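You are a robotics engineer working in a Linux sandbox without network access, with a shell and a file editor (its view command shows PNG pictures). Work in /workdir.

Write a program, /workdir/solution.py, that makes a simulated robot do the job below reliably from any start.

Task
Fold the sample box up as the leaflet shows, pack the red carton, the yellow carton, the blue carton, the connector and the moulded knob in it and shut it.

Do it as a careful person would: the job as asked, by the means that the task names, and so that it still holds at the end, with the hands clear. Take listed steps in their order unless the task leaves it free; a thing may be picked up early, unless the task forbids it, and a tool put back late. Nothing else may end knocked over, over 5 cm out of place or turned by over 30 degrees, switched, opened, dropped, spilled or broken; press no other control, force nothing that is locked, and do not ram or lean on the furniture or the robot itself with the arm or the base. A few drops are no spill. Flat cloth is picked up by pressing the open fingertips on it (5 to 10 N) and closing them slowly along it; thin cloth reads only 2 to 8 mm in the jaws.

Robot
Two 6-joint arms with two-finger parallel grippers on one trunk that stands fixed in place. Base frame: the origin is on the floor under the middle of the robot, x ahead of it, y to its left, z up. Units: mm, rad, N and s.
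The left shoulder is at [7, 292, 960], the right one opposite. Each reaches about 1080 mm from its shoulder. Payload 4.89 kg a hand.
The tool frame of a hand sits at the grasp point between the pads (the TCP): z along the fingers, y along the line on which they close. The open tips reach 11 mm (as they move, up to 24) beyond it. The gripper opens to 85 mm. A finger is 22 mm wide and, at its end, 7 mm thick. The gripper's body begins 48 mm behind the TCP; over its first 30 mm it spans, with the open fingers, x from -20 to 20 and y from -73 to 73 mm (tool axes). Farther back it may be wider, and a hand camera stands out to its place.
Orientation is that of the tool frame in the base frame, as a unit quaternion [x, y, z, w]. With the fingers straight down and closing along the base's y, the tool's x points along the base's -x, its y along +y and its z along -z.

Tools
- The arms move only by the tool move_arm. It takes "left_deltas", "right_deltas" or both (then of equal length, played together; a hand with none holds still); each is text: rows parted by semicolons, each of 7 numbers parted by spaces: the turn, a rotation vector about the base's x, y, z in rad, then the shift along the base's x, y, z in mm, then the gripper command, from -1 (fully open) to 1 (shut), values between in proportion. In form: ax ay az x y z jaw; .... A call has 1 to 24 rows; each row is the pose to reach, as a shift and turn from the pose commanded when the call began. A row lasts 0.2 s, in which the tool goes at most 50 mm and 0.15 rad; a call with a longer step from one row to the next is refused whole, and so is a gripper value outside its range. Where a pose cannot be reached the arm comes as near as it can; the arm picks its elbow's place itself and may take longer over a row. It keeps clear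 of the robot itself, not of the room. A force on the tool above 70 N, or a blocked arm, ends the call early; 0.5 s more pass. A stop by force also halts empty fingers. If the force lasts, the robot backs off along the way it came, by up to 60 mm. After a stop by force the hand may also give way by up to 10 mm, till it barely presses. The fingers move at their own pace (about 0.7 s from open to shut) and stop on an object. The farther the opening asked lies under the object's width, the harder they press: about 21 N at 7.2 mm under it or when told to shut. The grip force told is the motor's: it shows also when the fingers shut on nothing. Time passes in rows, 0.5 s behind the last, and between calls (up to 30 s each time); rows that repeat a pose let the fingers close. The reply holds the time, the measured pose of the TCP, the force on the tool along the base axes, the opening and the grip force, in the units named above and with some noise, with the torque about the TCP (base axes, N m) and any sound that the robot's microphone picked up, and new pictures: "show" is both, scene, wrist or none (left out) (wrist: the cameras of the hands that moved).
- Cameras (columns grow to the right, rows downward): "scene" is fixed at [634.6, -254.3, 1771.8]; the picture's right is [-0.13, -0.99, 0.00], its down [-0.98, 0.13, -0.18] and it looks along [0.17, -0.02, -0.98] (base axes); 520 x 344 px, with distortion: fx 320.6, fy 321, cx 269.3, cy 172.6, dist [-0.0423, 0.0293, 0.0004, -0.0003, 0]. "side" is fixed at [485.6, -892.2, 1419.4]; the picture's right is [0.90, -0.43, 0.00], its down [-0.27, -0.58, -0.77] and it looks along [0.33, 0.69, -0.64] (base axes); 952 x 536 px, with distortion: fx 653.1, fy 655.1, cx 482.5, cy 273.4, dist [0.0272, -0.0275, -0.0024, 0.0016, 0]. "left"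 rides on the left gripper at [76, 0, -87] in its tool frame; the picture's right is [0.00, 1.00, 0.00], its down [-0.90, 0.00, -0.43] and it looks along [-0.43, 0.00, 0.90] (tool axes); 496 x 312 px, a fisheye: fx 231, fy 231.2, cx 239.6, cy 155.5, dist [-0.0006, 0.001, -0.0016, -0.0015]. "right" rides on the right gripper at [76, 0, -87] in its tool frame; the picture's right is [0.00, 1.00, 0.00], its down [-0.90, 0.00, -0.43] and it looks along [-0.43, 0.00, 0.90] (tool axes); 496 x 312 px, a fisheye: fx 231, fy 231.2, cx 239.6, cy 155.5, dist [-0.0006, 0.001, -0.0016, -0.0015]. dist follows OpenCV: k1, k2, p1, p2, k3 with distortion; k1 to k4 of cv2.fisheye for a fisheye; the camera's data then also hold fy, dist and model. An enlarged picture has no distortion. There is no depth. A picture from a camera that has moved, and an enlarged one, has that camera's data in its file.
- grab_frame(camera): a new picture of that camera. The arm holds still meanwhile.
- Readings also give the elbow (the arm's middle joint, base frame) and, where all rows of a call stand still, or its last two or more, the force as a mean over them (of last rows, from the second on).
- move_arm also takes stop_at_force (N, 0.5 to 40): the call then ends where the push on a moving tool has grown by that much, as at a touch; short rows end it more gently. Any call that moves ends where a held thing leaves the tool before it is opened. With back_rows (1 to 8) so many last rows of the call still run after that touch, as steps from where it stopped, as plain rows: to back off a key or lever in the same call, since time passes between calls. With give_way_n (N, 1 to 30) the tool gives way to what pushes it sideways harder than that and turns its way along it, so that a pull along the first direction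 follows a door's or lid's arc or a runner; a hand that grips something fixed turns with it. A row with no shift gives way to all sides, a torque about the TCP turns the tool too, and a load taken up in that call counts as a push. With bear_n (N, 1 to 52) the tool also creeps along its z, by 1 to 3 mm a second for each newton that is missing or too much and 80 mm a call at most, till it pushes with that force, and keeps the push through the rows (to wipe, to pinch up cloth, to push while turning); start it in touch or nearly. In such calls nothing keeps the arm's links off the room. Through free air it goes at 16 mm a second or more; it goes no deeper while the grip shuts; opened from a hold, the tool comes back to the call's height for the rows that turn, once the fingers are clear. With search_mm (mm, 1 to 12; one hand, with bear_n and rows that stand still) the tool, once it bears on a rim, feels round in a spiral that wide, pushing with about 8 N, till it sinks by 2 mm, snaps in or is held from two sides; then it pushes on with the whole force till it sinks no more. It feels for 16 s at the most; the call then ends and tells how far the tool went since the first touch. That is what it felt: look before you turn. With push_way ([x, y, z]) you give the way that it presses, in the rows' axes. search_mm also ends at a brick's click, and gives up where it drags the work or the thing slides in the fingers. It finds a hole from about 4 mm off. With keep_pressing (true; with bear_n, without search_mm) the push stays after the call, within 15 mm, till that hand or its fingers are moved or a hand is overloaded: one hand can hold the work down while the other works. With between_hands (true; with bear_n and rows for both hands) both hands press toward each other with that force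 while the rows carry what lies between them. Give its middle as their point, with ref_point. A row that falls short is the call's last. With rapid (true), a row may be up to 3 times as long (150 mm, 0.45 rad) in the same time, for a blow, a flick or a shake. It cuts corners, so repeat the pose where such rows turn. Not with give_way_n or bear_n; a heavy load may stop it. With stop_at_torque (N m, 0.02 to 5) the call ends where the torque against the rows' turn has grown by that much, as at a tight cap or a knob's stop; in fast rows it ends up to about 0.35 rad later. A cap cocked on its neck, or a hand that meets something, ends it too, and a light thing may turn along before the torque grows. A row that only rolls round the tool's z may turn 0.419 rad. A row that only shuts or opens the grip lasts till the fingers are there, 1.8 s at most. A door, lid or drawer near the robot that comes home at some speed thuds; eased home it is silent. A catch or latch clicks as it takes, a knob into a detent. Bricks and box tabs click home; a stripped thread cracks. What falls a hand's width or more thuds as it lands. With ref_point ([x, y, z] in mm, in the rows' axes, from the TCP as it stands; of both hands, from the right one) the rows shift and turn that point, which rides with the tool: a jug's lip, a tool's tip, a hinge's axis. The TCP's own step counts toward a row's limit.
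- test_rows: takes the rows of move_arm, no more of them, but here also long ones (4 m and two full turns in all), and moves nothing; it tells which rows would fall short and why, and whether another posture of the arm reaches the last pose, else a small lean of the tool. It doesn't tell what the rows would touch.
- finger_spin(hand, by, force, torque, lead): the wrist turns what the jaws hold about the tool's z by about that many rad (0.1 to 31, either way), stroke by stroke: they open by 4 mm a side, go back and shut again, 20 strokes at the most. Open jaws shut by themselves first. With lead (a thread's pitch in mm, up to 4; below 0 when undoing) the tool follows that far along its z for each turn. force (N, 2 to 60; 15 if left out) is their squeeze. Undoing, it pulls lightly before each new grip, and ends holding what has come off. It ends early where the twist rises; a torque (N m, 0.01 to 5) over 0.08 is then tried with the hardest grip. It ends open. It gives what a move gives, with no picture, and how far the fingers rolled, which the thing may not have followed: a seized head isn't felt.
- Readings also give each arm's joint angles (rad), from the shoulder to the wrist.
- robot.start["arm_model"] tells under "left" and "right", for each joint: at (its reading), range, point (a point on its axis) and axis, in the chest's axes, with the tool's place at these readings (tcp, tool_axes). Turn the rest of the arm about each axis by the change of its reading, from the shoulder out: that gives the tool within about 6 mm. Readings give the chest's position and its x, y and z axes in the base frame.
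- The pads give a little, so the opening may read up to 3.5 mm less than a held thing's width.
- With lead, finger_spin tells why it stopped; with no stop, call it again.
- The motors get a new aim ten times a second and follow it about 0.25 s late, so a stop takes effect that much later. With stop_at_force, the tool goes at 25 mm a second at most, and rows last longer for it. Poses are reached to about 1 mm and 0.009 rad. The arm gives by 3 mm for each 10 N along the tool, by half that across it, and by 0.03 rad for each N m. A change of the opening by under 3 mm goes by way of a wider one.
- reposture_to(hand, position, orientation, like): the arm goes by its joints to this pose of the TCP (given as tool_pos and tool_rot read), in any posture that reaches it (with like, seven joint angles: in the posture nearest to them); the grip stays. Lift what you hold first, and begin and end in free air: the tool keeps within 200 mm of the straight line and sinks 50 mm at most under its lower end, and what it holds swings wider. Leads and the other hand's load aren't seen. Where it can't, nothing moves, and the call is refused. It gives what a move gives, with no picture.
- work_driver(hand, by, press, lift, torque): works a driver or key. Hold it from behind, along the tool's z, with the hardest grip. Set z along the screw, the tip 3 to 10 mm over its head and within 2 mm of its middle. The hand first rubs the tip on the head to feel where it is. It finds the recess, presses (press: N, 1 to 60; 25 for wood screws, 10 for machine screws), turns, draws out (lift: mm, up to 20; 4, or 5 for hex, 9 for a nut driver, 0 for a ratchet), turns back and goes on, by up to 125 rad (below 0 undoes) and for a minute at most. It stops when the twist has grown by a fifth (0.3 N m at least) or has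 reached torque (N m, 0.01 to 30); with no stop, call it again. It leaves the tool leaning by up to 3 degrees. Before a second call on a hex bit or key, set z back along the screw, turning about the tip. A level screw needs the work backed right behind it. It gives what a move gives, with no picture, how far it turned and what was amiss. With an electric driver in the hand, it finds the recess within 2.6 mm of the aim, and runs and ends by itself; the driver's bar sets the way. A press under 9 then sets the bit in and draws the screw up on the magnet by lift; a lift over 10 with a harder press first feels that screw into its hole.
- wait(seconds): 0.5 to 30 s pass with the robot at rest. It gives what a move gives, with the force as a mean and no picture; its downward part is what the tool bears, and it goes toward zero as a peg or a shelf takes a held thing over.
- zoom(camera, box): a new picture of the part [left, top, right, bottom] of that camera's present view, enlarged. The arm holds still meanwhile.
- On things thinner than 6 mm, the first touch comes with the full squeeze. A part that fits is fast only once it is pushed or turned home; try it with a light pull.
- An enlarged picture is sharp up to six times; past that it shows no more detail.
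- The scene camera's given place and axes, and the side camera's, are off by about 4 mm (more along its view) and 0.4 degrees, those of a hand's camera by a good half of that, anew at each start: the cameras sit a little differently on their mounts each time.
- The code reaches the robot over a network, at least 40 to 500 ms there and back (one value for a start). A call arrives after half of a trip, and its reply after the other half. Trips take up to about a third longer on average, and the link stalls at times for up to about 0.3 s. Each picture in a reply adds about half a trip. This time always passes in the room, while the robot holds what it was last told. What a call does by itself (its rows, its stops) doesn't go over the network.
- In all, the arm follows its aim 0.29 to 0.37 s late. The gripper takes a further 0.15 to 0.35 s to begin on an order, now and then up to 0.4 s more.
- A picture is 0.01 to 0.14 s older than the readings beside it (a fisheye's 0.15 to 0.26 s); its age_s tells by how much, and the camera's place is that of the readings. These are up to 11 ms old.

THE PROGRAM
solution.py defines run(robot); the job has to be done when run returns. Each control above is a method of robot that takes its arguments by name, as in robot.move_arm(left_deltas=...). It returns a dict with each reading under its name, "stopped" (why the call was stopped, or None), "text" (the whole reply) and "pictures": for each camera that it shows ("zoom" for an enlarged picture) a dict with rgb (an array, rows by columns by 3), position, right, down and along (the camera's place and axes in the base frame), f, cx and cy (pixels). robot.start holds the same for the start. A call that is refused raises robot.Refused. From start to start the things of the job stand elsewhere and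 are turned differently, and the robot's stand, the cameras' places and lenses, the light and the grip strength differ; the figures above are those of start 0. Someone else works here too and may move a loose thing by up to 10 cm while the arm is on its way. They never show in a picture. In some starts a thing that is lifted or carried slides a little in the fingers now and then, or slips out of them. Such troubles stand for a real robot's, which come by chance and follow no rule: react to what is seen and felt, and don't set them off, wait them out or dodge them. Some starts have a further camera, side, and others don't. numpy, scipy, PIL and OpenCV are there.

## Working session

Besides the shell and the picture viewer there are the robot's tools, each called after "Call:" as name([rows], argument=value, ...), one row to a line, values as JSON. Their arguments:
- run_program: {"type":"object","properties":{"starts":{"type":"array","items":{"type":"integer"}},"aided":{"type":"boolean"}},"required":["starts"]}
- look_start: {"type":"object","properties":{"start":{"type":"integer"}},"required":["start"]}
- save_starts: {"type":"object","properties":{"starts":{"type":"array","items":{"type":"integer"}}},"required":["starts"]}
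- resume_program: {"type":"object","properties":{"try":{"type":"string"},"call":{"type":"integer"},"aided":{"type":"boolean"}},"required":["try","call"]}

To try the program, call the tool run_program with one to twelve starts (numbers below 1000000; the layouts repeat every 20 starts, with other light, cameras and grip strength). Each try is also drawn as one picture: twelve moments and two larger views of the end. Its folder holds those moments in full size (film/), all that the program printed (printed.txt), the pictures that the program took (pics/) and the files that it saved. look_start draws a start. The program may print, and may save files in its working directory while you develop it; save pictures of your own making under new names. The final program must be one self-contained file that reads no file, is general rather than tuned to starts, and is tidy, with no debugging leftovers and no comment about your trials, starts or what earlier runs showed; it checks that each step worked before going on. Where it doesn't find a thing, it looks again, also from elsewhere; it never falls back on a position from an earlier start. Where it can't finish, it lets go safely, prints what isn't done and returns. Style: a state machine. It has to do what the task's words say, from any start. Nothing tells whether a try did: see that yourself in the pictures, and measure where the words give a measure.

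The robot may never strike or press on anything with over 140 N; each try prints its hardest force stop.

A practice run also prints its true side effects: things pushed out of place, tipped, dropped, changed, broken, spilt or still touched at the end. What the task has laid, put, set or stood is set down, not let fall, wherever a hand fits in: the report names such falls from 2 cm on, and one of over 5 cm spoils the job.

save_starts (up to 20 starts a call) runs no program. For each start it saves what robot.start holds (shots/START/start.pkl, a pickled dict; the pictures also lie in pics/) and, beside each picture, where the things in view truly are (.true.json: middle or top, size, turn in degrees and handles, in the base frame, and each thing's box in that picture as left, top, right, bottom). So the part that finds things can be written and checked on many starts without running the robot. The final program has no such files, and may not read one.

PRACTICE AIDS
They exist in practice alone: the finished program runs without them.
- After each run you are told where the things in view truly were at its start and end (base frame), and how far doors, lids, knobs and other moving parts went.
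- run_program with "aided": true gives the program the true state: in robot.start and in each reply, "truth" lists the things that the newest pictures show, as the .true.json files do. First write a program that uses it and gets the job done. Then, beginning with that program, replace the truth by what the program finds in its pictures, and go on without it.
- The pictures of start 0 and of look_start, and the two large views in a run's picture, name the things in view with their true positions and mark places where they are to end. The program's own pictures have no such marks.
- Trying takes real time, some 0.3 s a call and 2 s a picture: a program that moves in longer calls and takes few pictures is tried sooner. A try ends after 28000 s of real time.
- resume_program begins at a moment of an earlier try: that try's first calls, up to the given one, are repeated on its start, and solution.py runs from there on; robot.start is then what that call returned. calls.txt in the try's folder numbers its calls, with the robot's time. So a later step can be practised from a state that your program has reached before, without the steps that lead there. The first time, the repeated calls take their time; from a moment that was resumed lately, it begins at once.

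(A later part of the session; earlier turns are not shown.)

```bash
cd /workdir && cat src/motion.py src/model.py
```

```text
"""Folds the sample box, packs it and shuts it.

The box is followed as a model of panels and creases that is fitted to the hand cameras' pictures. Flaps are lifted
from below where they overhang the table's edge, and are bent past their place because the card springs back.
Lengths are in mm and angles in degrees.
"""
import re
from collections import Counter

import cv2
import numpy as np
from scipy import ndimage
from scipy.spatial.transform import Rotation

UP = np.array([0.0, 0.0, 1.0])
HANDS = ('left', 'right')
OTHER = {'left': 'right', 'right': 'left'}


class Setback(Exception):
    """A step did not work."""


# ---------------------------------------------------------------- geometry

def unit(v):
    v = np.asarray(v, float)
    return v / np.linalg.norm(v)


def turn(axis, degrees):
    return Rotation.from_rotvec(unit(axis) * np.radians(degrees)).as_matrix()


def wrap(degrees, period=360):
    return (degrees + period / 2) % period - period / 2


def heading(v):
    return np.degrees(np.arctan2(v[1], v[0]))


def planar(degrees):
    return np.array([np.cos(np.radians(degrees)), np.sin(np.radians(degrees))])


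def level(degrees):
    return np.array([*planar(degrees), 0.0])


def apart(a, b):
    return np.hypot(a[0] - b[0], a[1] - b[1])


def clearance(polygon, points):
    """The least distance of the points from the polygon's convex hull, seen from above; negative inside."""
    hull = cv2.convexHull(np.float32(polygon)[:, :2].copy())
    return min((-cv2.pointPolygonTest(hull, (float(p[0]), float(p[1])), True) for p in points), default=np.inf)


class Frame:
    """A frame on the table top: u and v lie in it, z is the height over it."""

    def __init__(self, origin, yaw):
        self.origin, self.yaw = np.array(origin, float), wrap(yaw)
        self.R = np.stack([level(yaw), level(yaw + 90), UP], 1)

    def point(self, u, v, z=0.0):
        return self.origin + self.way(u, v, z)

    def way(self, u, v, z=0.0):
        return self.R @ np.array([u, v, z], float)

    def local(self, p):
        return (np.asarray(p, float) - self.origin) @ self.R


# ---------------------------------------------------------------- moving

REACH = 910.0
ROLL = 150.0


def tip_length(width):
    """How far the fingertips reach beyond the TCP at this opening."""
    return float(np.interp(width, [0, 10, 20, 40, 60, 75, 85], [24, 24, 23.7, 22, 18.5, 14.5, 11]))


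class Pose:
    """A hand's pose: the middle between its fingertips, the way its camera faces while it is upright,
    the lean of its body (a level vector), its opening and the opening asked of it."""

    def __init__(self, tip, facing, lean=(0, 0, 0), width=0.0, asked=None):
        self.tip, self.facing, self.lean = np.array(tip, float), facing, np.array(lean, float)
        self.width, self.asked = width, width if asked is None else asked

    @classmethod
    def from_axes(cls, tip, R, width):
        body = -R[:, 2]
        lean = level(heading(body)) * np.degrees(np.arccos(np.clip(body[2], -1, 1)))
        tilt = Rotation.from_rotvec(np.radians(np.cross(UP, lean))).as_matrix()
        return cls(tip, heading(tilt.T @ R[:, 0]), lean, width)

    @property
    def R(self):
        tilt = Rotation.from_rotvec(np.radians(np.cross(UP, self.lean))).as_matrix()
        return tilt @ np.stack([level(self.facing), level(self.facing - 90), -UP], 1)

    @property
    def tcp(self):
        return self.tip - self.R[:, 2] * tip_length(self.width)

    def but(self, **changes):
        values = dict(tip=self.tip, facing=self.facing, lean=self.lean, width=self.width)
        if 'width' not in changes:
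            values['asked'] = self.asked
        return Pose(**(values | changes))

    def shifted(self, by):
        return self.but(tip=self.tip + by)

    def raised(self, height):
        return self.but(tip=[*self.tip[:2], max(self.tip[2], height)])

    def carried(self, start, end):
        """This pose as it rides along with a frame that goes from start to end."""
        return self.but(tip=end.point(*start.local(self.tip)), facing=self.facing + end.yaw - start.yaw,
                        lean=end.R @ start.R.T @ self.lean)

    def fingers(self, step=1.0):
        """Points on the edges of both fingers, from the middle of their tips."""
        back = np.arange(0, 60, step)
        thick = np.interp(back, [0, 6.9, 7, 30, 52, 60], [7, 7, 13, 15, 33, 39])
        wide = np.where(back < 7, 11, 14)
        return np.concatenate([np.stack([x * wide, side * (self.width / 2 + y * thick), -back], 1)
                               for x in (-1, 0, 1) for side in (-1, 1) for y in (0, 1)]) @ self.R.T

    def gap(self, points):
        """The least distance from the points to the fingers, knuckles, body and camera."""
        half, local = self.width / 2, (points - self.tip) @ self.R
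        local[:, 1] = np.abs(local[:, 1])
        blocks = np.array([[(-11, half, -7), (11, half + 7, 0)], [(-14, half, -32), (14, half + 14, -7)],
                           [(-14, 0, -46), (14, half + 22, -32)], [(-20, 0, -110), (20, 73, -58)],
                           [(-14, 0, -58), (14, half + 33, -46)], [(-55, 0, -200), (100, 38, -105)]])
        outside = np.maximum(blocks[:, 0] - local[:, None], local[:, None] - blocks[:, 1])
        return np.linalg.norm(np.maximum(outside, 0), axis=2).min()


class Arms:
    """Moves the two hands through lists of poses and keeps the newest readings."""

    def __init__(self, robot):
        self.robot, self.reading, self.calls, self.clicks = robot, dict(robot.start), 0, 0
        chest, axes = np.array(robot.start['chest position']), np.array(robot.start['chest axes'])
        self.base = {h: chest + np.array(robot.start['arm_model'][h]['point'][0]) @ axes for h in HANDS}
        self.aim = {h: self.pose(h, min(self.width(h), 85.0)) for h in HANDS}

    def call(self, name, **arguments):
        reply = getattr(self.robot, name)(**arguments)
        self.reading.update(reply)
        self.calls += 1
        self.clicks += reply['text'].count('click')
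        return reply

    def width(self, hand):
        return self.reading[hand + '_gripper_width']

    def bearing(self, hand):
        """How hard the hand presses down."""
        return self.reading[hand + '_wrist_force'][2]

    def pose(self, hand, width=None):
        R = Rotation.from_quat(self.reading[hand + '_tool_rot']).as_matrix()
        width = self.aim[hand].width if width is None else width
        return Pose.from_axes(self.reading[hand + '_tool_pos'] + R[:, 2] * tip_length(width), R, width)

    def settle(self, *hands):
        """Takes the measured pose as the commanded one; right when the hand bears no load."""
        for hand in hands:
            self.aim[hand] = self.pose(hand).but(asked=self.aim[hand].asked)

    def homeward(self, hand, point):
        return level(heading(self.base[hand] - point))

    def roll(self, hand, pose):
        """The wrist's roll: zero when the camera faces the arm's own base."""
        return wrap(pose.facing - heading(self.base[hand] - pose.tip))

    def stretch(self, hand, poses):
        """The greatest distance of the wrist from the shoulder."""
        return max(np.linalg.norm(p.tcp - 242 * p.R[:, 2] - self.base[hand]) for p in poses)

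    def within_reach(self, hand, path, way, most=30):
        """The poses path(lean) for the least lean along this way with which the arm reaches them all."""
        for degrees in range(0, most + 1, 2):
            poses = path(way * degrees)
            if self.stretch(hand, poses) <= REACH:
                break
        return poses

    def rows_between(self, hand, a, b, step):
        swing = wrap(heading(self.base[hand] - b.tip) - heading(self.base[hand] - a.tip))
        spin = self.roll(hand, b) - self.roll(hand, a) + swing
        angle = np.radians(np.hypot(spin, np.linalg.norm(b.lean - a.lean)) * 1.1)
        distance = np.linalg.norm(b.tcp - a.tcp)
        count = max(1, int(np.ceil(max(distance / step, (distance + 24 * angle) / 47, angle / 0.145))))
        mix = lambda p, q, k: p + (q - p) * k / count
        return [Pose(mix(a.tip, b.tip, k), mix(a.facing, a.facing + spin, k), mix(a.lean, b.lean, k),
                     mix(a.width, b.width, k), b.asked if k == count else mix(a.asked, b.asked, k))
                for k in range(1, count + 1)]

    def row(self, hand, pose):
        start = self.aim[hand]
        jaw = np.clip(1 - 2 * pose.asked / 85, -1, 1)
        values = [*Rotation.from_matrix(pose.R @ start.R.T).as_rotvec(), *(pose.tcp - start.tcp), jaw]
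        return ' '.join('%.5f' % x for x in values)

    def move(self, paths, step=44.0, carrying=False, show=None, **options):
        """Runs each hand through its poses. Returns whether a touch (stop_at_force) ended the motion early."""
        rows = {h: [row for a, b in zip([self.aim[h]] + poses, poses) for row in self.rows_between(h, a, b, step)]
                for h, poses in paths.items()}
        count = max(len(r) for r in rows.values())
        for first in range(0, count, 24):
            batch = {h: [r[min(k, len(r) - 1)] for k in range(first, min(count, first + 24))]
                     for h, r in rows.items()}
            deltas = {h + '_deltas': '; '.join(self.row(h, p) for p in r) for h, r in batch.items()}
            reply = self.call('move_arm', **deltas, **options, **({'show': show} if show and first + 24 >= count else {}))
            stopped, short = reply['stopped'], 'out of reach' in reply['text']
            if not stopped and not short:
                self.aim.update({h: r[-1] for h, r in batch.items()})
                continue
            found = re.search(r'stopped in row (\d+)', reply['text'])
            done = first + (int(found[1]) if found else 24)
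            rest = {h: r[min(done, len(r) - 1):] for h, r in rows.items()}
            self.aim.update({h: r[0] for h, r in rest.items()})
            self.settle(*paths)
            if stopped and 'left the tool' in stopped and not carrying:
                return self.move(rest, step, carrying, show, **options)
            if stopped and 'left the tool' not in stopped and 'stop_at_force' in options:
                return True
            raise Setback(stopped or 'a pose is out of reach')
        return False

    def press(self, hands, force, keep=False, depth=16):
        """Presses straight down where the hands stand, on something that is at most this far below."""
        lowest = {h: self.pose(h).tip[2] - depth for h in hands}
        for _ in range(5):
            self.move({h: [self.aim[h]] * 6 for h in hands}, bear_n=force, push_way=[0, 0, -1],
                      **({'keep_pressing': True} if keep else {}))
            if any(self.pose(h).tip[2] < lowest[h] for h in hands):
                break
            if all(self.bearing(h) > 0.6 * force for h in hands):
                return
        raise Setback('nothing bears the hand where it presses')

# ---------------------------------------------------------------- the box and the things to pack

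CARD = 3.0


def mirrored(half):
    return half + [(-u, v) for u, v in reversed(half)]


def blank_panels():
    """Each panel of the flat blank: its parent, a point of its crease, the way it runs from there, its outline."""
    panels = {
        'floor': (None, (0, 0), (0, 1), mirrored([(86.5, -64), (86.5, 64)])),
        'front': ('floor', (0, -64), (0, -1), mirrored([(88.3, -105), (88.3, -64)])),
        'top': ('front', (0, -105), (0, -1), mirrored([(84.5, -111.7), (84.5, -105)])),
        'inner': ('top', (0, -111.7), (0, -1), mirrored([(30.5, -149.6), (33, -152.5), (63, -152.5), (65.5, -149.6),
                                                         (81.7, -149.6), (84, -111.7)])),
        'back': ('floor', (0, 64), (0, 1), mirrored([(86.8, 64), (86.8, 105)])),
        'lid': ('back', (0, 105), (0, 1), mirrored([(83.3, 105), (83.3, 223)])),
        'tuck': ('lid', (0, 223), (0, 1), mirrored([(77.2, 223), (67.3, 256)]))}
    for s in (1, -1):
        flip = lambda outline: [(s * u, v) for u, v in outline[::s]]
        panels['side', s] = ('floor', (86.5 * s, 0), (s, 0), flip([(86.5, -61.5), (127.8, -61.5), (127.8, 61.5),
                                                                   (86.5, 61.5)]))
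        panels['ear', s, -1] = (('side', s), (0, -60.7), (0, -1), flip([(90.3, -113), (116, -113), (126.2, -92.7),
                                                                        (126.2, -60.7), (90.3, -60.7)]))
        panels['ear', s, 1] = (('side', s), (0, 60.7), (0, 1), flip([(90.3, 60.7), (126.2, 60.7), (126.2, 91),
                                                                     (116.5, 109.4), (90.3, 109.4)]))
        panels['wing', s] = ('lid', (81.8 * s, 0), (s, 0), flip([(81.8, 111.5), (89.5, 112.6), (95.5, 117), (103, 125),
                                                                 (109, 134.7), (115.2, 148.3), (115.2, 204), (81.8, 217)]))
    return panels


PANELS = blank_panels()


class Box(Frame):
    """The sample box: the frame of its floor (v points to the lid) and the angle of each crease."""

    def __init__(self, origin, yaw, folds=None):
        super().__init__(origin, yaw)
        self.folds = {name: 0.0 for name in PANELS} | (folds or {})

    def at(self, frame):
        return Box(frame.origin, frame.yaw, self.folds)

    def folded(self, folds):
        return Box(self.origin, self.yaw, self.folds | folds)

    def placements(self):
        """For each panel, the turn and shift that take its flat mid-plane to where it is now."""
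        placed = {None: (self.R, self.point(0, 0, CARD / 2))}
        for name, (parent, crease, run, _) in PANELS.items():
            (c, s), out, crease = planar(self.folds[name]), np.array([*run, 0.0]), np.array([*crease, 0.0])
            fold = np.eye(3) + (c - 1) * (np.outer(out, out) + np.outer(UP, UP)) \
                + s * (np.outer(UP, out) - np.outer(out, UP))
            R, t = placed[parent]
            placed[name] = (R @ fold, t + R @ (crease - fold @ crease))
        del placed[None]
        return placed

    def outlines(self, offset=0.0):
        return {name: np.array([(u, v, offset) for u, v in PANELS[name][3]]) @ R.T + t
                for name, (R, t) in self.placements().items()}

    def corners(self):
        return np.concatenate(list(self.outlines().values()))


SIZES = {'red carton': (42, 30, 17), 'yellow carton': (42, 30, 17), 'blue carton': (42, 30, 17),
         'connector': (46, 18, 17), 'moulded knob': (32, 32, 16)}


class Thing(Frame):
    """One of the things to pack, as it lies: u runs along its longer level side."""

    def __init__(self, name, origin, yaw, size=None):
        super().__init__(origin, yaw)
        self.name, self.size, self.round = name, size or SIZES[name], 'knob' in name

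    def at(self, frame):
        return Thing(self.name, frame.origin, frame.yaw, self.size)

    def corners(self):
        a, b, height = self.size
        ring = [planar(k * 22.5) * a / 2 for k in range(16)] if self.round else rectangle(a, b)
        return np.array([self.point(u, v, z) for z in (0, height) for u, v in ring])

    def footprint(self):
        return self.corners()[:16 if self.round else 4]

    def rim(self):
        top = self.footprint() + UP * self.size[2]
        return np.concatenate([top + (np.roll(top, 1, 0) - top) * k / 6 for k in range(6)])


def rectangle(length, width):
    return [(-length / 2, -width / 2), (length / 2, -width / 2), (length / 2, width / 2), (-length / 2, width / 2)]
```

```bash
cd /workdir && cat src/paths.py
```

```text
# ---------------------------------------------------------------- paths on the box
# s is +1 or -1: the side of the box, along its u, from which a hand works.

def touching(pose, box, panel, place, gap=0.0):
    """The pose, shifted so that its fingers touch the panel from outside at this place of the flat blank."""
    R, t = box.placements()[panel]
    outline = np.array(PANELS[panel][3])
    fingers = pose.fingers() @ R
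    flat = fingers[:, :2] + place
    over = ((flat >= outline.min(0) - 1) & (flat <= outline.max(0) + 1)).all(1)
    return pose.but(tip=R @ [*place, -CARD / 2 - fingers[over, 2].max() - gap] + t)


def sweep_path(box, panel, along, top, facing, lean):
    """A leaning finger's way in under an overhanging flap, round with it up to the angle top, and off it again."""
    parent, crease, run, outline = PANELS[panel]
    out, length = box.placements()[parent][0] @ [*run, 0], np.max((np.array(outline) - crease) @ run)
    finger = Pose(box.origin, facing, out * lean)

    def at(angle):
        radius = length - np.interp(angle, [0, 45, 130], [8, 11, 12])
        place = np.add(crease, np.multiply(run, radius)) + along * np.abs(run[::-1])
        return touching(finger, box.folded({panel: angle}), panel, place)

    arc = [at(a) for a in np.linspace(0, top, int(top / 10) + 1)]
    outside = arc[0].shifted(out * 20 - UP * 4)
    return outside.shifted(UP * 50), [outside, arc[0].shifted(-UP * 4)] + arc, arc[::-3][1:4]


def ear_path(box, s, end, lean):
    """An upright finger's way round with an ear, and back off it."""
    ear, finger = ('ear', s, end), Pose(box.origin, heading(box.way(s, 0)), lean)

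    def at(angle, gap=0.0):
        pose = touching(finger, box.folded({('side', s): 86, ear: angle}), ear, (103 * s, 90.7 * end), gap)
        return pose.but(tip=[*pose.tip[:2], box.origin[2] + 18])

    return [at(0, 14)] + [at(a) for a in np.linspace(0, 155, 11)] + [at(a) for a in (125, 100, 75)]


def front_path(box, s):
    """A finger's way in under the front wall, up with it, and over with the inner wall."""
    out, facing = box.way(0, -1), heading(box.way(s, 0))
    at = lambda folds, lean, v: touching(Pose(box.origin, facing, out * lean), box.folded(folds), 'inner', (30 * s, v))
    rise = [at({'front': a, 'top': 0, 'inner': 0}, 45 - a / 6, np.interp(a, [0, 45], [-142, -140]))
            for a in np.linspace(0, 90, 11)]
    roll = [at({'front': 90, 'top': a, 'inner': 0}, np.interp(a, [0, 70], [30, 0]), -140) for a in range(10, 91, 10)]
    outside = rise[0].shifted(out * 30 - UP * 4)
    return outside.shifted(UP * 50), [outside, rise[0].shifted(-UP * 4)] + rise, roll


def front_pinch(box, s, angle, slack=0.0):
    """Upright jaws with one pad behind the front wall and one tip on the inner wall, turned over by this angle."""
    out, z = np.array([-6.7, 42.5]) + 28 * planar(90 + angle) - CARD / 2 * planar(180 + angle)
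    width = CARD / 2 + slack - out
    return Pose(box.point(30 * s, -64 - out - width / 2, z), heading(box.way(s, 0)), width=width)


def back_path(box, s, first):
    """A finger's way under the overhanging lid, first at this v, and up with it close to the back wall."""
    out = box.way(s * np.cos(np.radians(30)), np.sin(np.radians(30)))
    return [touching(Pose(box.origin, heading(out), out * np.interp(a, [40, 90], [62, 50])),
                     box.folded({'back': a}), 'lid', (60 * s, np.interp(a, [0, 22, 50, 90], [first, first, 120, 116])))
            for a in np.linspace(box.folds['back'], 93, 14)]


def lid_ridge(back, lid):
    """Where the tuck's crease is, as (v, z)."""
    return np.array([64, CARD / 2]) + 41 * planar(back) + 118 * planar(back + lid)


def straddle(box, s, rear, front, aside=0.0):
    """Jaws whose tips are at these two places (v, z) over the box's middle."""
    span = np.subtract(front, rear)
    tilt = 180 - heading(span)
    R = turn(box.way(1, 0), -tilt) @ turn(box.way(0, 1), s * aside) @ Pose(box.origin, heading(box.way(s, 0))).R
    middle = rear + span / 2 + 11 * np.sin(np.radians(aside)) * planar(90 - tilt)
    return Pose.from_axes(box.point(0, *middle), R, np.linalg.norm(span))


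def lid_push(box, s, back, lid, below, lean):
    """Open jaws round the tuck, the rear pad pushing the lid from behind."""
    way = back + lid
    off = CARD / 2 + below * np.tan(np.radians(max(0, 90 - way - lean)))
    rear = lid_ridge(back, lid) - below * planar(way) + off * planar(way - 90)
    return straddle(box, s, rear, rear + 60 * planar(180 - lean), 8)


def lid_cradle(box, s, lid, tuck, on_lid, on_tuck, aside=0.0):
    """Jaws with one tip on the lid and one on the tuck, at these distances from the crease between them."""
    ridge, way = lid_ridge(90, lid), 90 + lid
    return straddle(box, s, ridge - on_lid * planar(way) + CARD / 2 * planar(way - 90),
                    ridge + on_tuck * planar(way + tuck) + CARD / 2 * planar(way + tuck - 90), aside)


def wall_pinch(box, s, z, width, asked=None):
    """Jaws round the front wall that lean out over a side, clear of the lid's way."""
    return Pose(box.point(49 * s, -60, z), heading(box.way(s, 0)), box.way(45 * s, 0), width, asked)


def route(start, goal, spin, lead=1.0):
    """Frames from start to goal; with lead under 1 the turn comes early, over 1 late."""
    a, b = start.point(0, 40), goal.point(0, 40)
    steps = max(2, int(max(apart(a, b) / 20, abs(spin) / 8)) + 1)
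    yaws = [(k / steps, start.yaw + spin * (k / steps) ** lead) for k in range(steps + 1)]
    return [Frame(a + (b - a) * k - 40 * level(yaw + 90), yaw) for k, yaw in yaws]
```

```bash
cd /workdir && sed -n 1,320p src/job.py
```

```text
# ---------------------------------------------------------------- the job

USUAL_HEIGHT = 750.0
# How far the middle of the floor lies from the table's front edge while these parts are folded.
FOR_SIDES, FOR_FRONT, FOR_LID, FOR_BACK = 10.0, 92.0, 165.0, 112.0
EARS = [('ear', s, end) for s in (1, -1) for end in (-1, 1)]
# Where each thing goes in the box: u, v and the turn of its length.
SLOTS = {'red carton': (48, 20, 0), 'yellow carton': (0, 20, 0), 'blue carton': (-48, 20, 0),
         'connector': (28, -23, 0), 'moulded knob': (-40, -22, 90)}
INSIDE = [(-77, -49), (77, -49), (77, 56), (-77, 56)]


class Job:
    """Each state looks, checks how far its step has got, does the next piece of it and names the next state."""

    def __init__(self, robot):
        self.arms, self.scene = Arms(robot), robot.start['pictures']['scene']
        self.mounts = {camera: np.zeros(6) for camera in MOUNT_SPREAD}
        ahead = self.scene['along'] * (USUAL_HEIGHT - self.scene['position'][2]) / self.scene['along'][2]
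        self.box = Box(self.scene['position'] + ahead, 0)
        self.edge = Frame(self.box.origin - 200 * level(heading(self.box.origin)), heading(self.box.origin) - 90)
        self.ends = (-300, 300)
        (self.near, self.far), self.first_poses = HANDS, dict(self.arms.aim)
        self.things, self.unsure, self.station, self.locked = {}, [], 0.0, False
        self.last_look, self.doubted = None, None

    # ------------------------------------------------------------ getting about

    @property
    def table(self):
        return self.box.origin[2]

    @property
    def outward(self):
        return self.edge.yaw - 90

    @property
    def headroom(self):
        return max(self.table + 110, self.box.corners()[:, 2].max() + 45)

    def side(self, hand):
        """The side of the box, along its u, on which this hand works."""
        return int(np.sign((self.arms.base[hand] - self.arms.base[OTHER[hand]]) @ self.box.way(1, 0)))

    def hand_at(self, s):
        return next(hand for hand in HANDS if self.side(hand) == s)

    def lift(self, *hands):
        self.arms.move({h: [self.above(h, self.arms.aim[h])] for h in hands})
        self.arms.settle(*hands)

    def go(self, goals, look=False):
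        """Brings each hand over the work and down to its pose. With look, returns what their cameras see there."""
        self.arms.move({h: [self.above(h, self.arms.aim[h]), self.above(h, pose)] + [pose] * 3
                        for h, pose in goals.items()}, show='wrist' if look else None)
        self.arms.settle(*goals)
        return [self.view(h, self.arms.reading['pictures'][h]) for h in goals] if look else None

    def reaching(self, hand, pose):
        """The pose, leaning toward the shoulder if the arm needs it."""
        return self.arms.within_reach(hand, lambda lean: [pose.but(lean=pose.lean + lean)],
                                      self.arms.homeward(hand, pose.tip))[0]

    def above(self, hand, pose):
        return self.reaching(hand, pose.raised(self.headroom))

    def aside(self, hand):
        """A pose that leaves the work free: the one in which the hand began, drawn in toward its shoulder."""
        pose = self.first_poses[hand]
        spare = max(0, apart(pose.tip, self.arms.base[hand]) - 440)
        return pose.shifted(spare * self.arms.homeward(hand, pose.tip)).but(width=self.arms.aim[hand].width)

    def lookout(self, hand, target, spin=0):
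        way = self.outward + (-70 if hand == 'left' else 70)
        tip = [*(target + 115 * level(way))[:2], max(self.table + 160, self.headroom)]
        return self.reaching(hand, Pose(tip, way + spin))

    def let_go(self):
        """Sets down what a hand holds, opens it and draws both hands back."""
        arms = self.arms
        for hand in HANDS:
            arms.settle(hand)
            pose = arms.aim[hand]
            if pose.asked < pose.width - 2:
                if arms.width(hand) > 2 and arms.bearing(hand) < 5:
                    arms.move({hand: [pose.but(tip=[*pose.tip[:2], self.table + 2])]}, step=4, stop_at_force=6)
                arms.move({hand: [arms.aim[hand].but(width=pose.width + 12)] * 4})
            if pose.tip[2] < self.table + 60:
                arms.move({hand: [arms.aim[hand].shifted(-45 * pose.R[:, 2])]}, step=20)
        self.lift(*HANDS)

    # ------------------------------------------------------------ looking

    def view(self, camera, picture=None):
        picture = picture or self.arms.call('grab_frame', camera=camera)['pictures'][camera]
        top = grid(self.edge, np.arange(self.ends[0] + 20, self.ends[1] - 20, 15.0), np.arange(15, 430, 15.0))
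        return View(camera, picture, self.mounts[camera], top.reshape(-1, 3))

    def overview(self):
        self.go({h: self.aside(h) for h in HANDS})
        return self.view('scene')

    def look(self):
        """Finds the box and the angles of its creases with both hand cameras."""
        if self.last_look == self.arms.calls:
            return self.box
        for attempt in range(2):
            corners = self.box.corners()
            target = (corners.min(0) + corners.max(0)) / 2
            views = self.go({h: self.lookout(h, target) for h in HANDS}, look=True)
            box, share = read_box(views, self.box, self.unsure)
            if share > 0.36:
                self.box, self.unsure, self.last_look = box, [], self.arms.calls
                return box
            self.box = search_box(self.overview(), self.box, 200)[1]
        raise Setback('the box is not to be seen')

    def approach(self, goals):
        """Goes to poses just off the box and makes sure that it is still there."""
        views, doubted, self.doubted = self.go(goals, look=True), self.doubted, None
        if has_moved(views, self.box) and not (doubted and apart(doubted.origin, self.box.origin) < 3):
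            self.doubted = self.box
            raise Setback('the box seems to have moved')

    def expect(self, folds):
        """Notes the angles that a step should leave, to be checked at the next look."""
        self.box, self.unsure = self.box.folded(folds), self.unsure + list(folds)

    def find_things(self, views, names):
        places = grid(self.edge, np.arange(self.ends[0] + 10, self.ends[1] - 10, 4.0), np.arange(8, 480, 4.0))
        for name in names:
            score, thing = max((search_thing(view, name, places) for view in views), key=lambda found: found[0])
            self.things.pop(name, None)
            if score > 0.2:
                self.things[name] = thing

    def look_at(self, hand, name):
        """Finds a thing with a hand's camera, near where it was or else anywhere on the table."""
        for attempt in range(2):
            if name in self.things:
                thing = self.things[name]
                way = self.arms.homeward(hand, thing.origin)
                over = Pose(thing.origin + 30 * way, heading(way), width=60).raised(self.headroom + 20)
                view, = self.go({hand: self.reaching(hand, over)}, look=True)
                steps = np.arange(-140, 141, 4.0)
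                score, thing = search_thing(view, name, grid(Frame(thing.origin, 0), steps, steps))
                if score > 0.25:
                    self.things[name] = self.resting(view, thing)
                    return self.things[name]
            self.find_things([self.overview()], [name])
        raise Setback(f'the {name} is not to be seen')

    def resting(self, view, thing):
        """The thing, fitted anew on what it lies on."""
        on_card = clearance(self.box.outlines()['floor'], [thing.origin]) < 0
        origin = [*thing.origin[:2], self.table + CARD * on_card]
        return fit_thing(view, thing.at(Frame(origin, thing.yaw)), 5)[1]

    # ------------------------------------------------------------ states: getting ready

    def find(self):
        """Finds the blank, the table's edges and the things in the scene camera's picture."""
        view = self.overview()
        score, box = search_box(view, self.box, 400)
        if score < 0.6:
            raise Setback('the blank is not to be seen')
        self.box = fit_box([view], box, height=40, reaches=(5, 3, 3))[0]
        self.near, self.far = sorted(HANDS, key=lambda h: apart(self.arms.base[h], self.box.origin))
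        self.edge = Frame(self.box.origin, heading(self.box.origin) - 90)
        self.edge = find_edge([view], self.edge, np.arange(-50, 51, 1.5), np.arange(-300, 301, 8.0),
                              np.arange(-330, -40, 3.0))[1]

        self.go({self.near: self.reaching(self.near, Pose(self.box.point(0, 0, 40), self.outward))})
        self.arms.press([self.near], 8, depth=80)
        height = self.arms.pose(self.near).tip[2] - CARD
        self.lift(self.near)
        self.box, self.edge = (Box(view.onto_table(self.box.origin, height), self.box.yaw),
                               Frame(view.onto_table(self.edge.origin, height), self.edge.yaw))
        self.ends = (find_side(view, self.edge, -1), find_side(view, self.edge, 1))
        return 'calibrate'

    def calibrate(self):
        """Uses the flat blank to find how the cameras sit on their mounts, then finds the edge and the things."""
        middle = self.box.point(0, 40)
        views = [view for spin in (-75, 0, 75)
                 for view in self.go({h: self.lookout(h, middle, spin * self.side(h)) for h in HANDS}, look=True)]
        scene, mounts = self.overview(), dict(self.mounts)
        box, share = fit_box(views + [scene], fit_box(views, self.box)[0], mounts=mounts, reaches=(8, 5, 3, 3))
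        if share < 0.6:
            return 'find'
        self.box, self.mounts = box, mounts
        strength, self.edge = find_edge(views, self.edge, np.arange(-3, 3.1, 0.25), np.arange(-260, 261, 5.0),
                                        np.arange(-25, 25, 1.0))
        if strength < 0.2:
            return 'find'
        self.find_things([scene] + views[2:4], SIZES)
        return 'make_room'

    def plan_drag(self, along):
        """The best way for the blank to this place along the edge: its cost, its frames and the things in its way."""
        goal, outline = Frame(self.edge.point(along, FOR_SIDES), self.edge.yaw), Box((0, 0, 0), 0).corners()
        later = [Frame(goal.point(0, v), goal.yaw) for v in (40, FOR_FRONT - FOR_SIDES + 5)]
        stretch = apart(self.arms.base[self.far], later[-1].origin)
        # The wrists, leaning out over the sides, need room toward the trunk and within the table's right end.
        cramped = max(0, 330 - min(goal.point(290 * s, -47)[0] for s in (1, -1))) + max(0, along + 340 - self.ends[1])
        plans = []
        for lead in (1.0, 0.4, 2.5):
            frames = route(self.box, goal, wrap(goal.yaw - self.box.yaw), lead)
            gaps = {name: clearance(outline, np.concatenate([f.local(thing.footprint()) for f in frames + later]))
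                    for name, thing in self.things.items()}
            depth = [self.edge.local(f.origin + outline @ f.R.T)[:, 1].max() for f in frames]
            cost = (sum(np.interp(gap, [6, 7, 25], [120, 25, 0]) for gap in gaps.values())
                    + 0.02 * max(0, stretch - 865) ** 2 + 0.1 * apart(goal.origin, self.box.origin)
                    + 5 * max(0, max(depth) - max(420, depth[0])) + 15 * cramped)
            plans.append((cost, frames, frames + later, [name for name, gap in gaps.items() if gap < 7]))
        return min(plans, key=lambda plan: plan[0])

    def make_room(self):
        """Chooses the place at the table's edge, moves things out of the blank's way and drags it there."""
        alongs = np.arange(self.ends[0] + 150, self.ends[1] - 150, 10.0)
        _, frames, swept, blocking = min(map(self.plan_drag, alongs), key=lambda plan: plan[0])
        if blocking:
            self.put_aside(blocking[0], np.concatenate([self.box.at(frame).corners() for frame in swept]))
            return 'make_room'
        self.station = self.edge.local(frames[-1].origin)[0]
        self.drag(frames)
        return 'sides'

    def drag(self, frames):
        """Slides the flat blank through the frames with a fingertip pressed on each back ear."""
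        arms, start, paths = self.arms, self.box, {}
        # The fingertips go further than the blank is to go, as they slip on the card.
        first = start.point(0, 84)
        ahead = [Frame(first + 1.1 * (f.point(0, 84) - first), start.yaw + 1.2 * wrap(f.yaw - start.yaw)) for f in frames]
        for hand in HANDS:
            s = self.side(hand)
            path = lambda lean: [Pose(f.point(106 * s, 0, CARD + 8), heading(f.way(s, 0)), lean) for f in ahead]
            paths[hand] = arms.within_reach(hand, path, arms.homeward(hand, start.origin), 40)
        self.approach({h: path[0].shifted(UP * 45) for h, path in paths.items()})
        arms.move({h: path[:1] for h, path in paths.items()})
        arms.press(HANDS, 20)
        self.box = start.at(frames[-1])
        arms.move({h: path[1:] for h, path in paths.items()}, step=10, bear_n=20, push_way=[0, 0, -1])
        self.lift(*HANDS)

    def carry(self, goal, height=0):
        """Takes the box by a raised wall to the goal, sliding it or this high over the table."""
        arms, hand, box = self.arms, self.near, self.box
        if self.locked:
            grip = Pose(box.point(0, -60.7, 14 if height else 25), box.yaw, width=9, asked=0)
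            over = grip.but(width=26)
        else:
            hand = max((self.near, self.far), key=lambda h: box.folds['side', self.side(h)] > 60)
            grip = Pose(box.point(86.5 * self.side(hand), 0, 10), box.yaw - 90, width=3, asked=0)
            over = Pose(box.point(92 * self.side(hand), 0, 10), box.yaw - 90, width=32)
        spin = wrap(goal.yaw - box.yaw)
        ways = [(flip, route(box, goal, turned)) for flip in (0, 180)
                for turned in ([spin] if abs(spin) < 150 else [spin, spin - 360 * np.sign(spin)])]
        poses = lambda flip, frames: [grip.but(facing=grip.facing + flip).carried(box, frame) for frame in frames]
        flip, frames = min(ways, key=lambda way: np.abs(np.unwrap([arms.roll(hand, p) for p in poses(*way)],
                                                                  period=360)).max())
        path, over = poses(flip, frames), over.but(facing=over.facing + flip)
        self.approach({hand: over.raised(self.table + 62), OTHER[hand]: self.aside(OTHER[hand])})
        arms.move({hand: [over] + path[:1] * 4})
        if abs(arms.width(hand) - grip.width) > 0.3 * grip.width + 1:
            raise Setback('the wall is not in the jaws')
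        self.things.update({name: thing.at(Frame(goal.point(*box.local(thing.origin)), thing.yaw + spin))
                            for name, thing in self.things.items() if self.is_packed(name)})
        self.box = box.at(goal)
        # Lifted, the box is held tilted so that its lid stays clear of the table.
        arms.move({hand: [p.but(lean=frame.way(0, -4 if height else 0)).shifted(UP * height)
                          for p, frame in zip(path, frames)]}, carrying=True)
        arms.move({hand: [path[-1].shifted(UP * height / 7), path[-1]] + [path[-1].but(width=over.width)] * 4}, step=10)
        self.lift(hand)

    def in_place(self, distance, slack, turned=0):
        """Whether the box lies at this distance from the edge; if it does not, it is brought there."""
        goal = Frame(self.edge.point(self.station, distance), self.edge.yaw + turned)
        across, along, _ = np.abs(goal.local(self.box.origin))
        spin = wrap(goal.yaw - self.box.yaw)
        if across < 35 and along + 1.5 * abs(spin) < slack:
            return True
        if max(self.box.folds['side', s] for s in (1, -1)) > 60:
            self.carry(goal)
        else:
            self.drag(route(self.box, goal, spin))
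        return False

    # ------------------------------------------------------------ states: folding

    def holder(self, hand, v):
        """A shut hand that leans to its own side and holds the box down."""
        s = self.side(hand)
        return self.reaching(hand, Pose(self.box.point(25 * s, v, 9), self.outward, self.box.way(25 * s, 0)))

    def hold_down(self, hand, pose):
        self.arms.move({hand: [pose] * 2})
        self.arms.press([hand], 38, keep=True)

    def sweep(self, hand, hold, panel, leaves, seconds, **path):
        """One hand holds the box down; the other lifts an overhanging flap, bends it over and keeps it there."""
        hover, arc, off = sweep_path(self.box, panel, **path)
        self.approach({OTHER[hand]: hold.shifted(UP * 45), hand: hover})
        self.hold_down(OTHER[hand], hold)
        self.expect({panel: leaves})
        self.arms.move({hand: arc})
        self.arms.call('wait', seconds=seconds)
        self.arms.move({hand: off + [off[-1].raised(self.table + 70)]})
        self.lift(*HANDS)

    def sides(self):
        box = self.look()
        flat = [h for h in (self.near, self.far) if box.folds['side', self.side(h)] < 62]
        if not flat:
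            return 'ears'
        if self.in_place(FOR_SIDES, 11):
            hand = flat[0]
            self.sweep(hand, self.holder(OTHER[hand], 32), ('side', self.side(hand)), leaves=77, seconds=5,
                       along=-47, top=147, facing=self.outward, lean=32)
```

```bash
cd /workdir && sed -n 320,620p src/job.py
```

```text
                       along=-47, top=147, facing=self.outward, lean=32)
        return 'sides'

    def ears(self):
        box, arms = self.look(), self.arms
        straight = [ear for ear in EARS if box.folds[ear] < 55]
        if not straight:
            return 'front_wall'
        s = straight[0][1]
        hand = self.hand_at(s)
        ears, hold = [ear for ear in straight if ear[1] == s], self.holder(OTHER[hand], 26)
        paths = [arms.within_reach(hand, lambda lean: ear_path(box, s, ear[2], lean), arms.homeward(hand, box.origin))
                 for ear in ears]
        over = lambda pose: pose.raised(self.table + 70)
        self.approach({OTHER[hand]: hold.shifted(UP * 45), hand: over(paths[0][0])})
        self.hold_down(OTHER[hand], hold)
        for ear, path in zip(ears, paths):
            self.expect({ear: 80})
            arms.move({hand: [over(path[0])] + path[:-3]})
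            arms.call('wait', seconds=2)
            arms.move({hand: path[-3:] + [over(path[-1])]})
        self.lift(*HANDS)
        return 'ears'

    def front_wall(self):
        """Raises the front wall, rolls the inner wall over the ears and presses its tabs into their slots."""
        box, arms = self.look(), self.arms
        if self.locked:
            return 'turn_round'
        if not self.in_place(FOR_FRONT, 15):
            return 'front_wall'

        # The holder keeps a side wall upright, so that its ear stops the front wall.
        def side_pinch(hand, u, z, width, asked=None):
            s = self.side(hand)
            return Pose(box.point(u * s, 12, z), self.outward, box.way(2.5 * s, 0), width, asked)

        holder = self.far if arms.stretch(self.far, [side_pinch(self.far, 92, 7, 3)]) < REACH + 8 else self.near
        hand, s = OTHER[holder], -self.side(holder)
        hover, rise, roll = front_path(box, s)
        self.approach({holder: side_pinch(holder, 92, 60, 32), hand: hover})
        arms.move({holder: [side_pinch(holder, 92, 7, 32)] + [side_pinch(holder, 86.5, 6, 3, 0)] * 4})
        arms.press([holder], 30, keep=True)
        clicks = arms.clicks
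        arms.move({hand: rise})
        arms.move({hand: roll}, step=8)
        arms.move({hand: [front_pinch(box, s, 90, 8)] * 3})
        for stage in (((100, 6), (112, 3), (125, 1)), ((135, 0), (145, 0), (155, 0)), ((165, 0), (180, 0))):
            arms.move({hand: [front_pinch(box, s, *x) for x in stage]}, step=4, stop_at_force=25)
        shut = front_pinch(box, s, 180).but(asked=0)
        arms.move({hand: [shut] * 4})
        arms.move({hand: [shut.shifted(-UP * 10)]}, step=3, stop_at_force=30)

        arms.move({holder: [arms.aim[holder].but(width=25)] * 3})
        self.lift(holder)
        thumb = Pose(box.point(-48 * s, -59, 56), self.outward, box.way(-30 * s, 0))
        self.go({holder: thumb})
        arms.move({hand: [arms.aim[hand].but(width=9, asked=8)] * 2})
        for _ in range(2):
            arms.press([holder], 46, keep=True)
        self.locked = arms.clicks > clicks
        arms.move({hand: [arms.aim[hand].but(width=30)] * 3})
        self.lift(hand)
        self.lift(holder)
        self.box = box.folded({name: 89 for name in [('side', 1), ('side', -1), ('ear', 1, -1), ('ear', -1, -1),
                                                     'front', 'top', 'inner']})
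        if not self.locked:
            raise Setback('the tabs have not clicked home')
        return 'front_wall'

    def turn_round(self):
        """Turns the tray so that the lid overhangs the table's edge."""
        box = self.look()
        goal = Frame(self.edge.point(self.station, FOR_LID), self.edge.yaw + 180)
        if abs(wrap(goal.yaw - box.yaw)) < 30:
            return 'lid_flaps'
        self.carry(goal, 28)
        return 'turn_round'

    def lid_flaps(self):
        box = self.look()
        flat = [h for h in (self.far, self.near) if box.folds['wing', self.side(h)] < 70]
        if not flat and box.folds['tuck'] > 25:
            return 'back_wall'
        if self.in_place(FOR_LID, 11, turned=180):
            hand = flat[0] if flat else self.near
            s, hold = self.side(hand), self.holder(OTHER[hand], self.edge.local(box.origin)[1] - 20)
            if flat:
                self.sweep(hand, hold, ('wing', s), leaves=91, seconds=4, along=193, top=170, facing=self.outward,
                           lean=34)
            else:
                self.sweep(hand, hold, 'tuck', leaves=46, seconds=2, along=25 * s, top=115,
                           facing=heading(box.way(s, 0)), lean=40)
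        return 'lid_flaps'

    def back_wall(self):
        box, arms = self.look(), self.arms
        if box.folds['back'] > 25:
            return 'pack'
        if self.in_place(FOR_BACK, 12, turned=180):
            hand, s = self.far, self.side(self.far)
            hold = Pose(box.point(-20 * s, -5, 10), heading(box.way(-0.5 * s, -1)), box.way(-20 * s, -10))
            path = back_path(box, s, max(126, self.edge.local(box.origin)[1] + 20))
            outside = path[0].shifted(box.way(55 * s, 15, -4))
            self.approach({self.near: hold.shifted(UP * 45), hand: outside.raised(self.table + 60)})
            self.hold_down(self.near, hold)
            self.expect({'back': 42, 'lid': box.folds['lid'] + 3})
            arms.move({hand: [outside, path[0].shifted(-UP * 4)]})
            arms.move({hand: path}, step=25)
            arms.call('wait', seconds=3)
            arms.move({hand: [path[-1].shifted(box.way(40 * s, 40)), path[-1].shifted(box.way(90 * s, 50, 40))]})
            self.lift(*HANDS)
        return 'back_wall'

    # ------------------------------------------------------------ states: packing

    def obstacles(self, but):
        return np.concatenate([placed_rim(self.box, slice(None), RIM_PLACES)]
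                              + [thing.rim() for name, thing in self.things.items() if name != but])

    def grasp(self, hand, thing):
        """The grip from above with the most room and the least lean: its cost and its pose, with the jaws open."""
        arms, obstacles, grips = self.arms, self.obstacles(thing.name), []
        for yaw in thing.yaw + np.arange(0, 360, 30 if thing.round else 90):
            across = not thing.round and abs(wrap(yaw - thing.yaw, 180)) > 45
            home, along = arms.homeward(hand, thing.origin), level(yaw)
            way = unit(along * np.sign(home @ along + 1e-6) + 0.4 * home)
            for spare in (20, 10):
                width = thing.size[0 if across else 1] + spare
                # A leaning finger's lower corner needs room over the table.
                at = lambda lean: [Pose(thing.point(0, 0, 4 + 0.2 * np.linalg.norm(lean)) + 0.1 * lean, yaw, lean, width)]
                pose, = arms.within_reach(hand, at, way, 40)
                gap = min(pose.shifted(UP * z).gap(obstacles) for z in range(0, 150, 12))
                grips.append((np.linalg.norm(pose.lean) + 25 * across + (20 - spare) / 2 + 12 * max(0, 5 - gap)
                              + 0.03 * abs(arms.roll(hand, pose)) + 3 * max(0, abs(arms.roll(hand, pose)) - 130)
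                              + 10 * max(0, arms.stretch(hand, [pose]) - REACH), pose))
        return min(grips, key=lambda grip: grip[0])

    def pick(self, hand, name):
        """Grips a thing and lifts it. Returns the pose in which the hand gripped it."""
        arms, thing = self.arms, self.look_at(hand, name)
        over = self.grasp(hand, thing)[1].shifted(UP * 60)
        view, = self.go({hand: over}, look=True)
        score, thing = fit_thing(view, thing, 8)
        pose = self.grasp(hand, thing)[1]
        if score < 0.25:
            raise Setback(f'the {name} has moved')
        self.things[name] = thing
        width = thing.size[0 if abs(wrap(pose.facing - thing.yaw, 180)) > 45 else 1]
        grip = pose.but(width=width, asked=0)
        arms.move({hand: [pose.shifted(UP * 60), pose.shifted(UP * 25), pose]}, step=25)
        arms.move({hand: [grip] * 5})
        if abs(arms.width(hand) - width + 1.5) > 5:
            raise Setback(f'the {name} is not in the jaws')
        return grip

    def put(self, hand, name, grip, stations, goal):
        """Carries the gripped thing through the stations, each a place and a height, and sets it down at the goal."""
        arms, thing = self.arms, self.things[name]
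        ends = [grip.carried(thing, Frame(goal.origin, goal.yaw + flip)) for flip in (0, 180)]
        end = min(ends, key=lambda p: abs(arms.roll(hand, p)) + max(0, arms.stretch(hand, [p]) - REACH))
        path = [self.reaching(hand, grip.but(tip=[*place[:2], grip.tip[2] + z])) for place, z in stations]
        arms.move({hand: path + [end.shifted(UP * (stations[-1][1] - goal.origin[2] + thing.origin[2]))] * 2},
                  carrying=True)
        self.things[name] = thing.at(goal)
        if not arms.move({hand: [end.shifted(UP * 24)]}, step=20, carrying=True):
            arms.move({hand: [end.shifted(-UP * 4)]}, step=4, carrying=True, stop_at_force=4)
        arms.move({hand: [arms.aim[hand].but(width=grip.width + 8)] * 4})
        self.lift(hand)

    def put_aside(self, name, keep_clear):
        """Moves a thing to a free place that the nearer hand reaches well."""
        thing = self.things[name]
        hand = min(HANDS, key=lambda h: self.grasp(h, thing)[0] + 3 * (h == self.far))
        self.go({OTHER[hand]: self.aside(OTHER[hand])})
        grip = self.pick(hand, name)
        thing, others = self.things[name], [t for n, t in self.things.items() if n != name]
        places = grid(self.edge, np.arange(self.ends[0] + 45, self.ends[1] - 45, 10.0), np.arange(45, 380, 10.0))

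        def cost(place):
            room = min([clearance(keep_clear, [place]) + 10] + [apart(place, t.origin) - 15 for t in others])
            return (apart(place, thing.origin) + 20 * max(0, 60 - room)
                    + sum(5 * max(0, apart(place, self.arms.base[h]) - 895) for h in (hand, self.near)))

        goal = Frame(min(places.reshape(-1, 3), key=cost), thing.yaw)
        self.put(hand, name, grip, [(thing.origin, 28)], goal)

    def is_packed(self, name):
        thing = self.things.get(name)
        return bool(thing) and max(clearance(INSIDE, [p]) for p in self.box.local(thing.footprint())) < 2

    def pack(self):
        box, hand = self.look(), self.near
        loose = [name for name in SIZES if not self.is_packed(name)]
        if not loose:
            return 'shut'
        name = loose[0]
        if name not in self.things:
            self.look_at(hand, name)
        if self.grasp(hand, self.things[name])[0] > 24 and apart(self.things[name].origin, self.arms.base[hand]) > 900:
            self.put_aside(name, box.corners())
            return 'pack'
        self.go({self.far: self.aside(self.far)})
        grip = self.pick(hand, name)
        thing, (u, v, yaw), s = self.things[name], SLOTS[name], self.side(self.far)
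        across = abs(wrap(grip.facing - thing.yaw, 180)) > 45
        goal = Frame(box.point(u * s, v, CARD), box.yaw + yaw + (thing.yaw - grip.facing) * thing.round)
        # The thing travels low and round the raised lid.
        here = box.local(thing.origin)
        wide = np.sign(here[0]) * max(abs(here[0]), 195)
        stations = [(thing.origin, 28)] + [(box.point(wide, v), 28) for v in (here[1], 0) if here[1] > 30]
        gate = box.point(np.clip(here[0], -140, 140), np.clip(here[1], -115, 0))
        self.put(hand, name, grip, stations + [(gate, 40), (gate, 58)], goal)
        self.look_at(hand, name)
        return 'pack'

    # ------------------------------------------------------------ states: shutting

    def shut(self):
        """One hand brings the lid over and bends its tuck in; the other keeps the box from sliding."""
        box, arms, hand, helper = self.look(), self.arms, self.near, self.far
        if box.folds['back'] + box.folds['lid'] > 165:
            return 'done'
        s = self.side(hand)
        goal = Frame([757, -171 if hand == 'right' else 171, self.table], 90)
        if apart(goal.origin, box.origin) > 30 or abs(wrap(goal.yaw - box.yaw)) > 8:
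            self.carry(goal)
            return 'shut'
        push = [lid_push(box, s, *x) for x in ((40, 4, 14, 15), (52, 5, 14, 15), (65, 6, 15, 15), (78, 7, 16, 18),
                                               (90, 9, 18, 25), (90, 19, 24, 32), (90, 30, 30, 35))]
        behind = push[0].shifted(box.way(0, 18, -6))
        self.approach({helper: wall_pinch(box, -s, 60, 30), hand: behind.raised(self.headroom)})
        arms.move({helper: [wall_pinch(box, -s, 31, 30)] + [wall_pinch(box, -s, 31, 9, 0)] * 4})
        if not 4 < arms.width(helper) < 14:
            raise Setback('the front wall is not in the jaws')
        self.expect({'back': 88, 'lid': 92, 'tuck': 86})
        arms.move({hand: [behind] + push + [lid_cradle(box, s, 42, 38, 36, 20, 4), lid_cradle(box, s, 43, 50, 36, 16, 4)]},
                  step=25)

        # The helper changes to behind the back wall, out of the way of the wings.
        backstop = lambda u, v, z: Pose(box.point(-u * s, v, z), heading(box.way(0, 1)), box.way(0, 32), 70)
        arms.move({helper: [wall_pinch(box, -s, 31, 20)] * 3 + [wall_pinch(box, -s, 45, 20).shifted(box.way(-12 * s, 0)),
                                                                wall_pinch(box, -s, 80, 20).shifted(box.way(-90 * s, -10))]})
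        arms.settle(helper)
        arms.move({hand: [lid_cradle(box, s, lid, 50, *x) for lid, *x in ((48, 38, 17, 4), (53, 40, 18, 3), (58, 42, 19, 2),
                                                                         (63, 44, 20, 1), (68, 45, 20, 0))],
                   helper: [backstop(200, 0, 90), backstop(200, 110, 60)]})
        arms.move({helper: [backstop(20, 100, 31)] + [backstop(20, 78, 31)] * 2})

        held = box.at(Frame(box.point(0, 3), box.yaw))
        for stage in ((68, 70, 42, 21), (68, 95, 37, 21), (68, 110, 34, 21), (68, 124, 32, 21),
                      (74, 120, 32, 21), (79, 116, 34, 18), (83, 110, 40, 11)):
            arms.move({hand: [lid_cradle(held, s, *stage)] * 2}, step=5)
        arms.move({hand: [straddle(held, s, (-10, 51), (-58, 52)), straddle(held, s, (-15, 43), (-66, 50))]},
                  step=4, stop_at_force=15)
        arms.call('wait', seconds=3)
        off = arms.aim[hand].shifted(UP * 25)
        arms.move({hand: [off, off.shifted(box.way(160 * s, 0, 100))]})
        arms.move({helper: [backstop(20, 100, 35), backstop(200, 110, 130)]})
        arms.call('wait', seconds=4)
        return 'shut'


STEPS = {'find': 'finding the blank', 'calibrate': 'measuring the blank', 'make_room': 'bringing the blank to the edge',
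         'sides': 'raising the sides', 'ears': 'turning the ears in', 'front_wall': 'locking the front wall',
         'turn_round': 'turning the tray round', 'lid_flaps': 'raising the flaps of the lid',
         'back_wall': 'raising the back wall', 'pack': 'packing the things', 'shut': 'shutting the lid'}
VISITS = {'pack': 16, 'lid_flaps': 11, 'sides': 10}


def run(robot):
    job, state, visits = Job(robot), 'find', Counter()
    while state != 'done':
        visits[state] += 1
        if visits[state] > VISITS.get(state, 7):
            names = list(STEPS)
            print('Not done:', ', '.join(STEPS[name] for name in names[names.index(state):]) + '.')
            break
        try:
            state = getattr(job, state)()
        except (Setback, robot.Refused) as trouble:
            print(f'Trouble in {STEPS[state]}: {trouble}')
            try:
                job.let_go()
            except (Setback, robot.Refused) as more:
                print(f'Trouble in letting go: {more}')
    else:
        print('The box is folded, packed and shut.')
```

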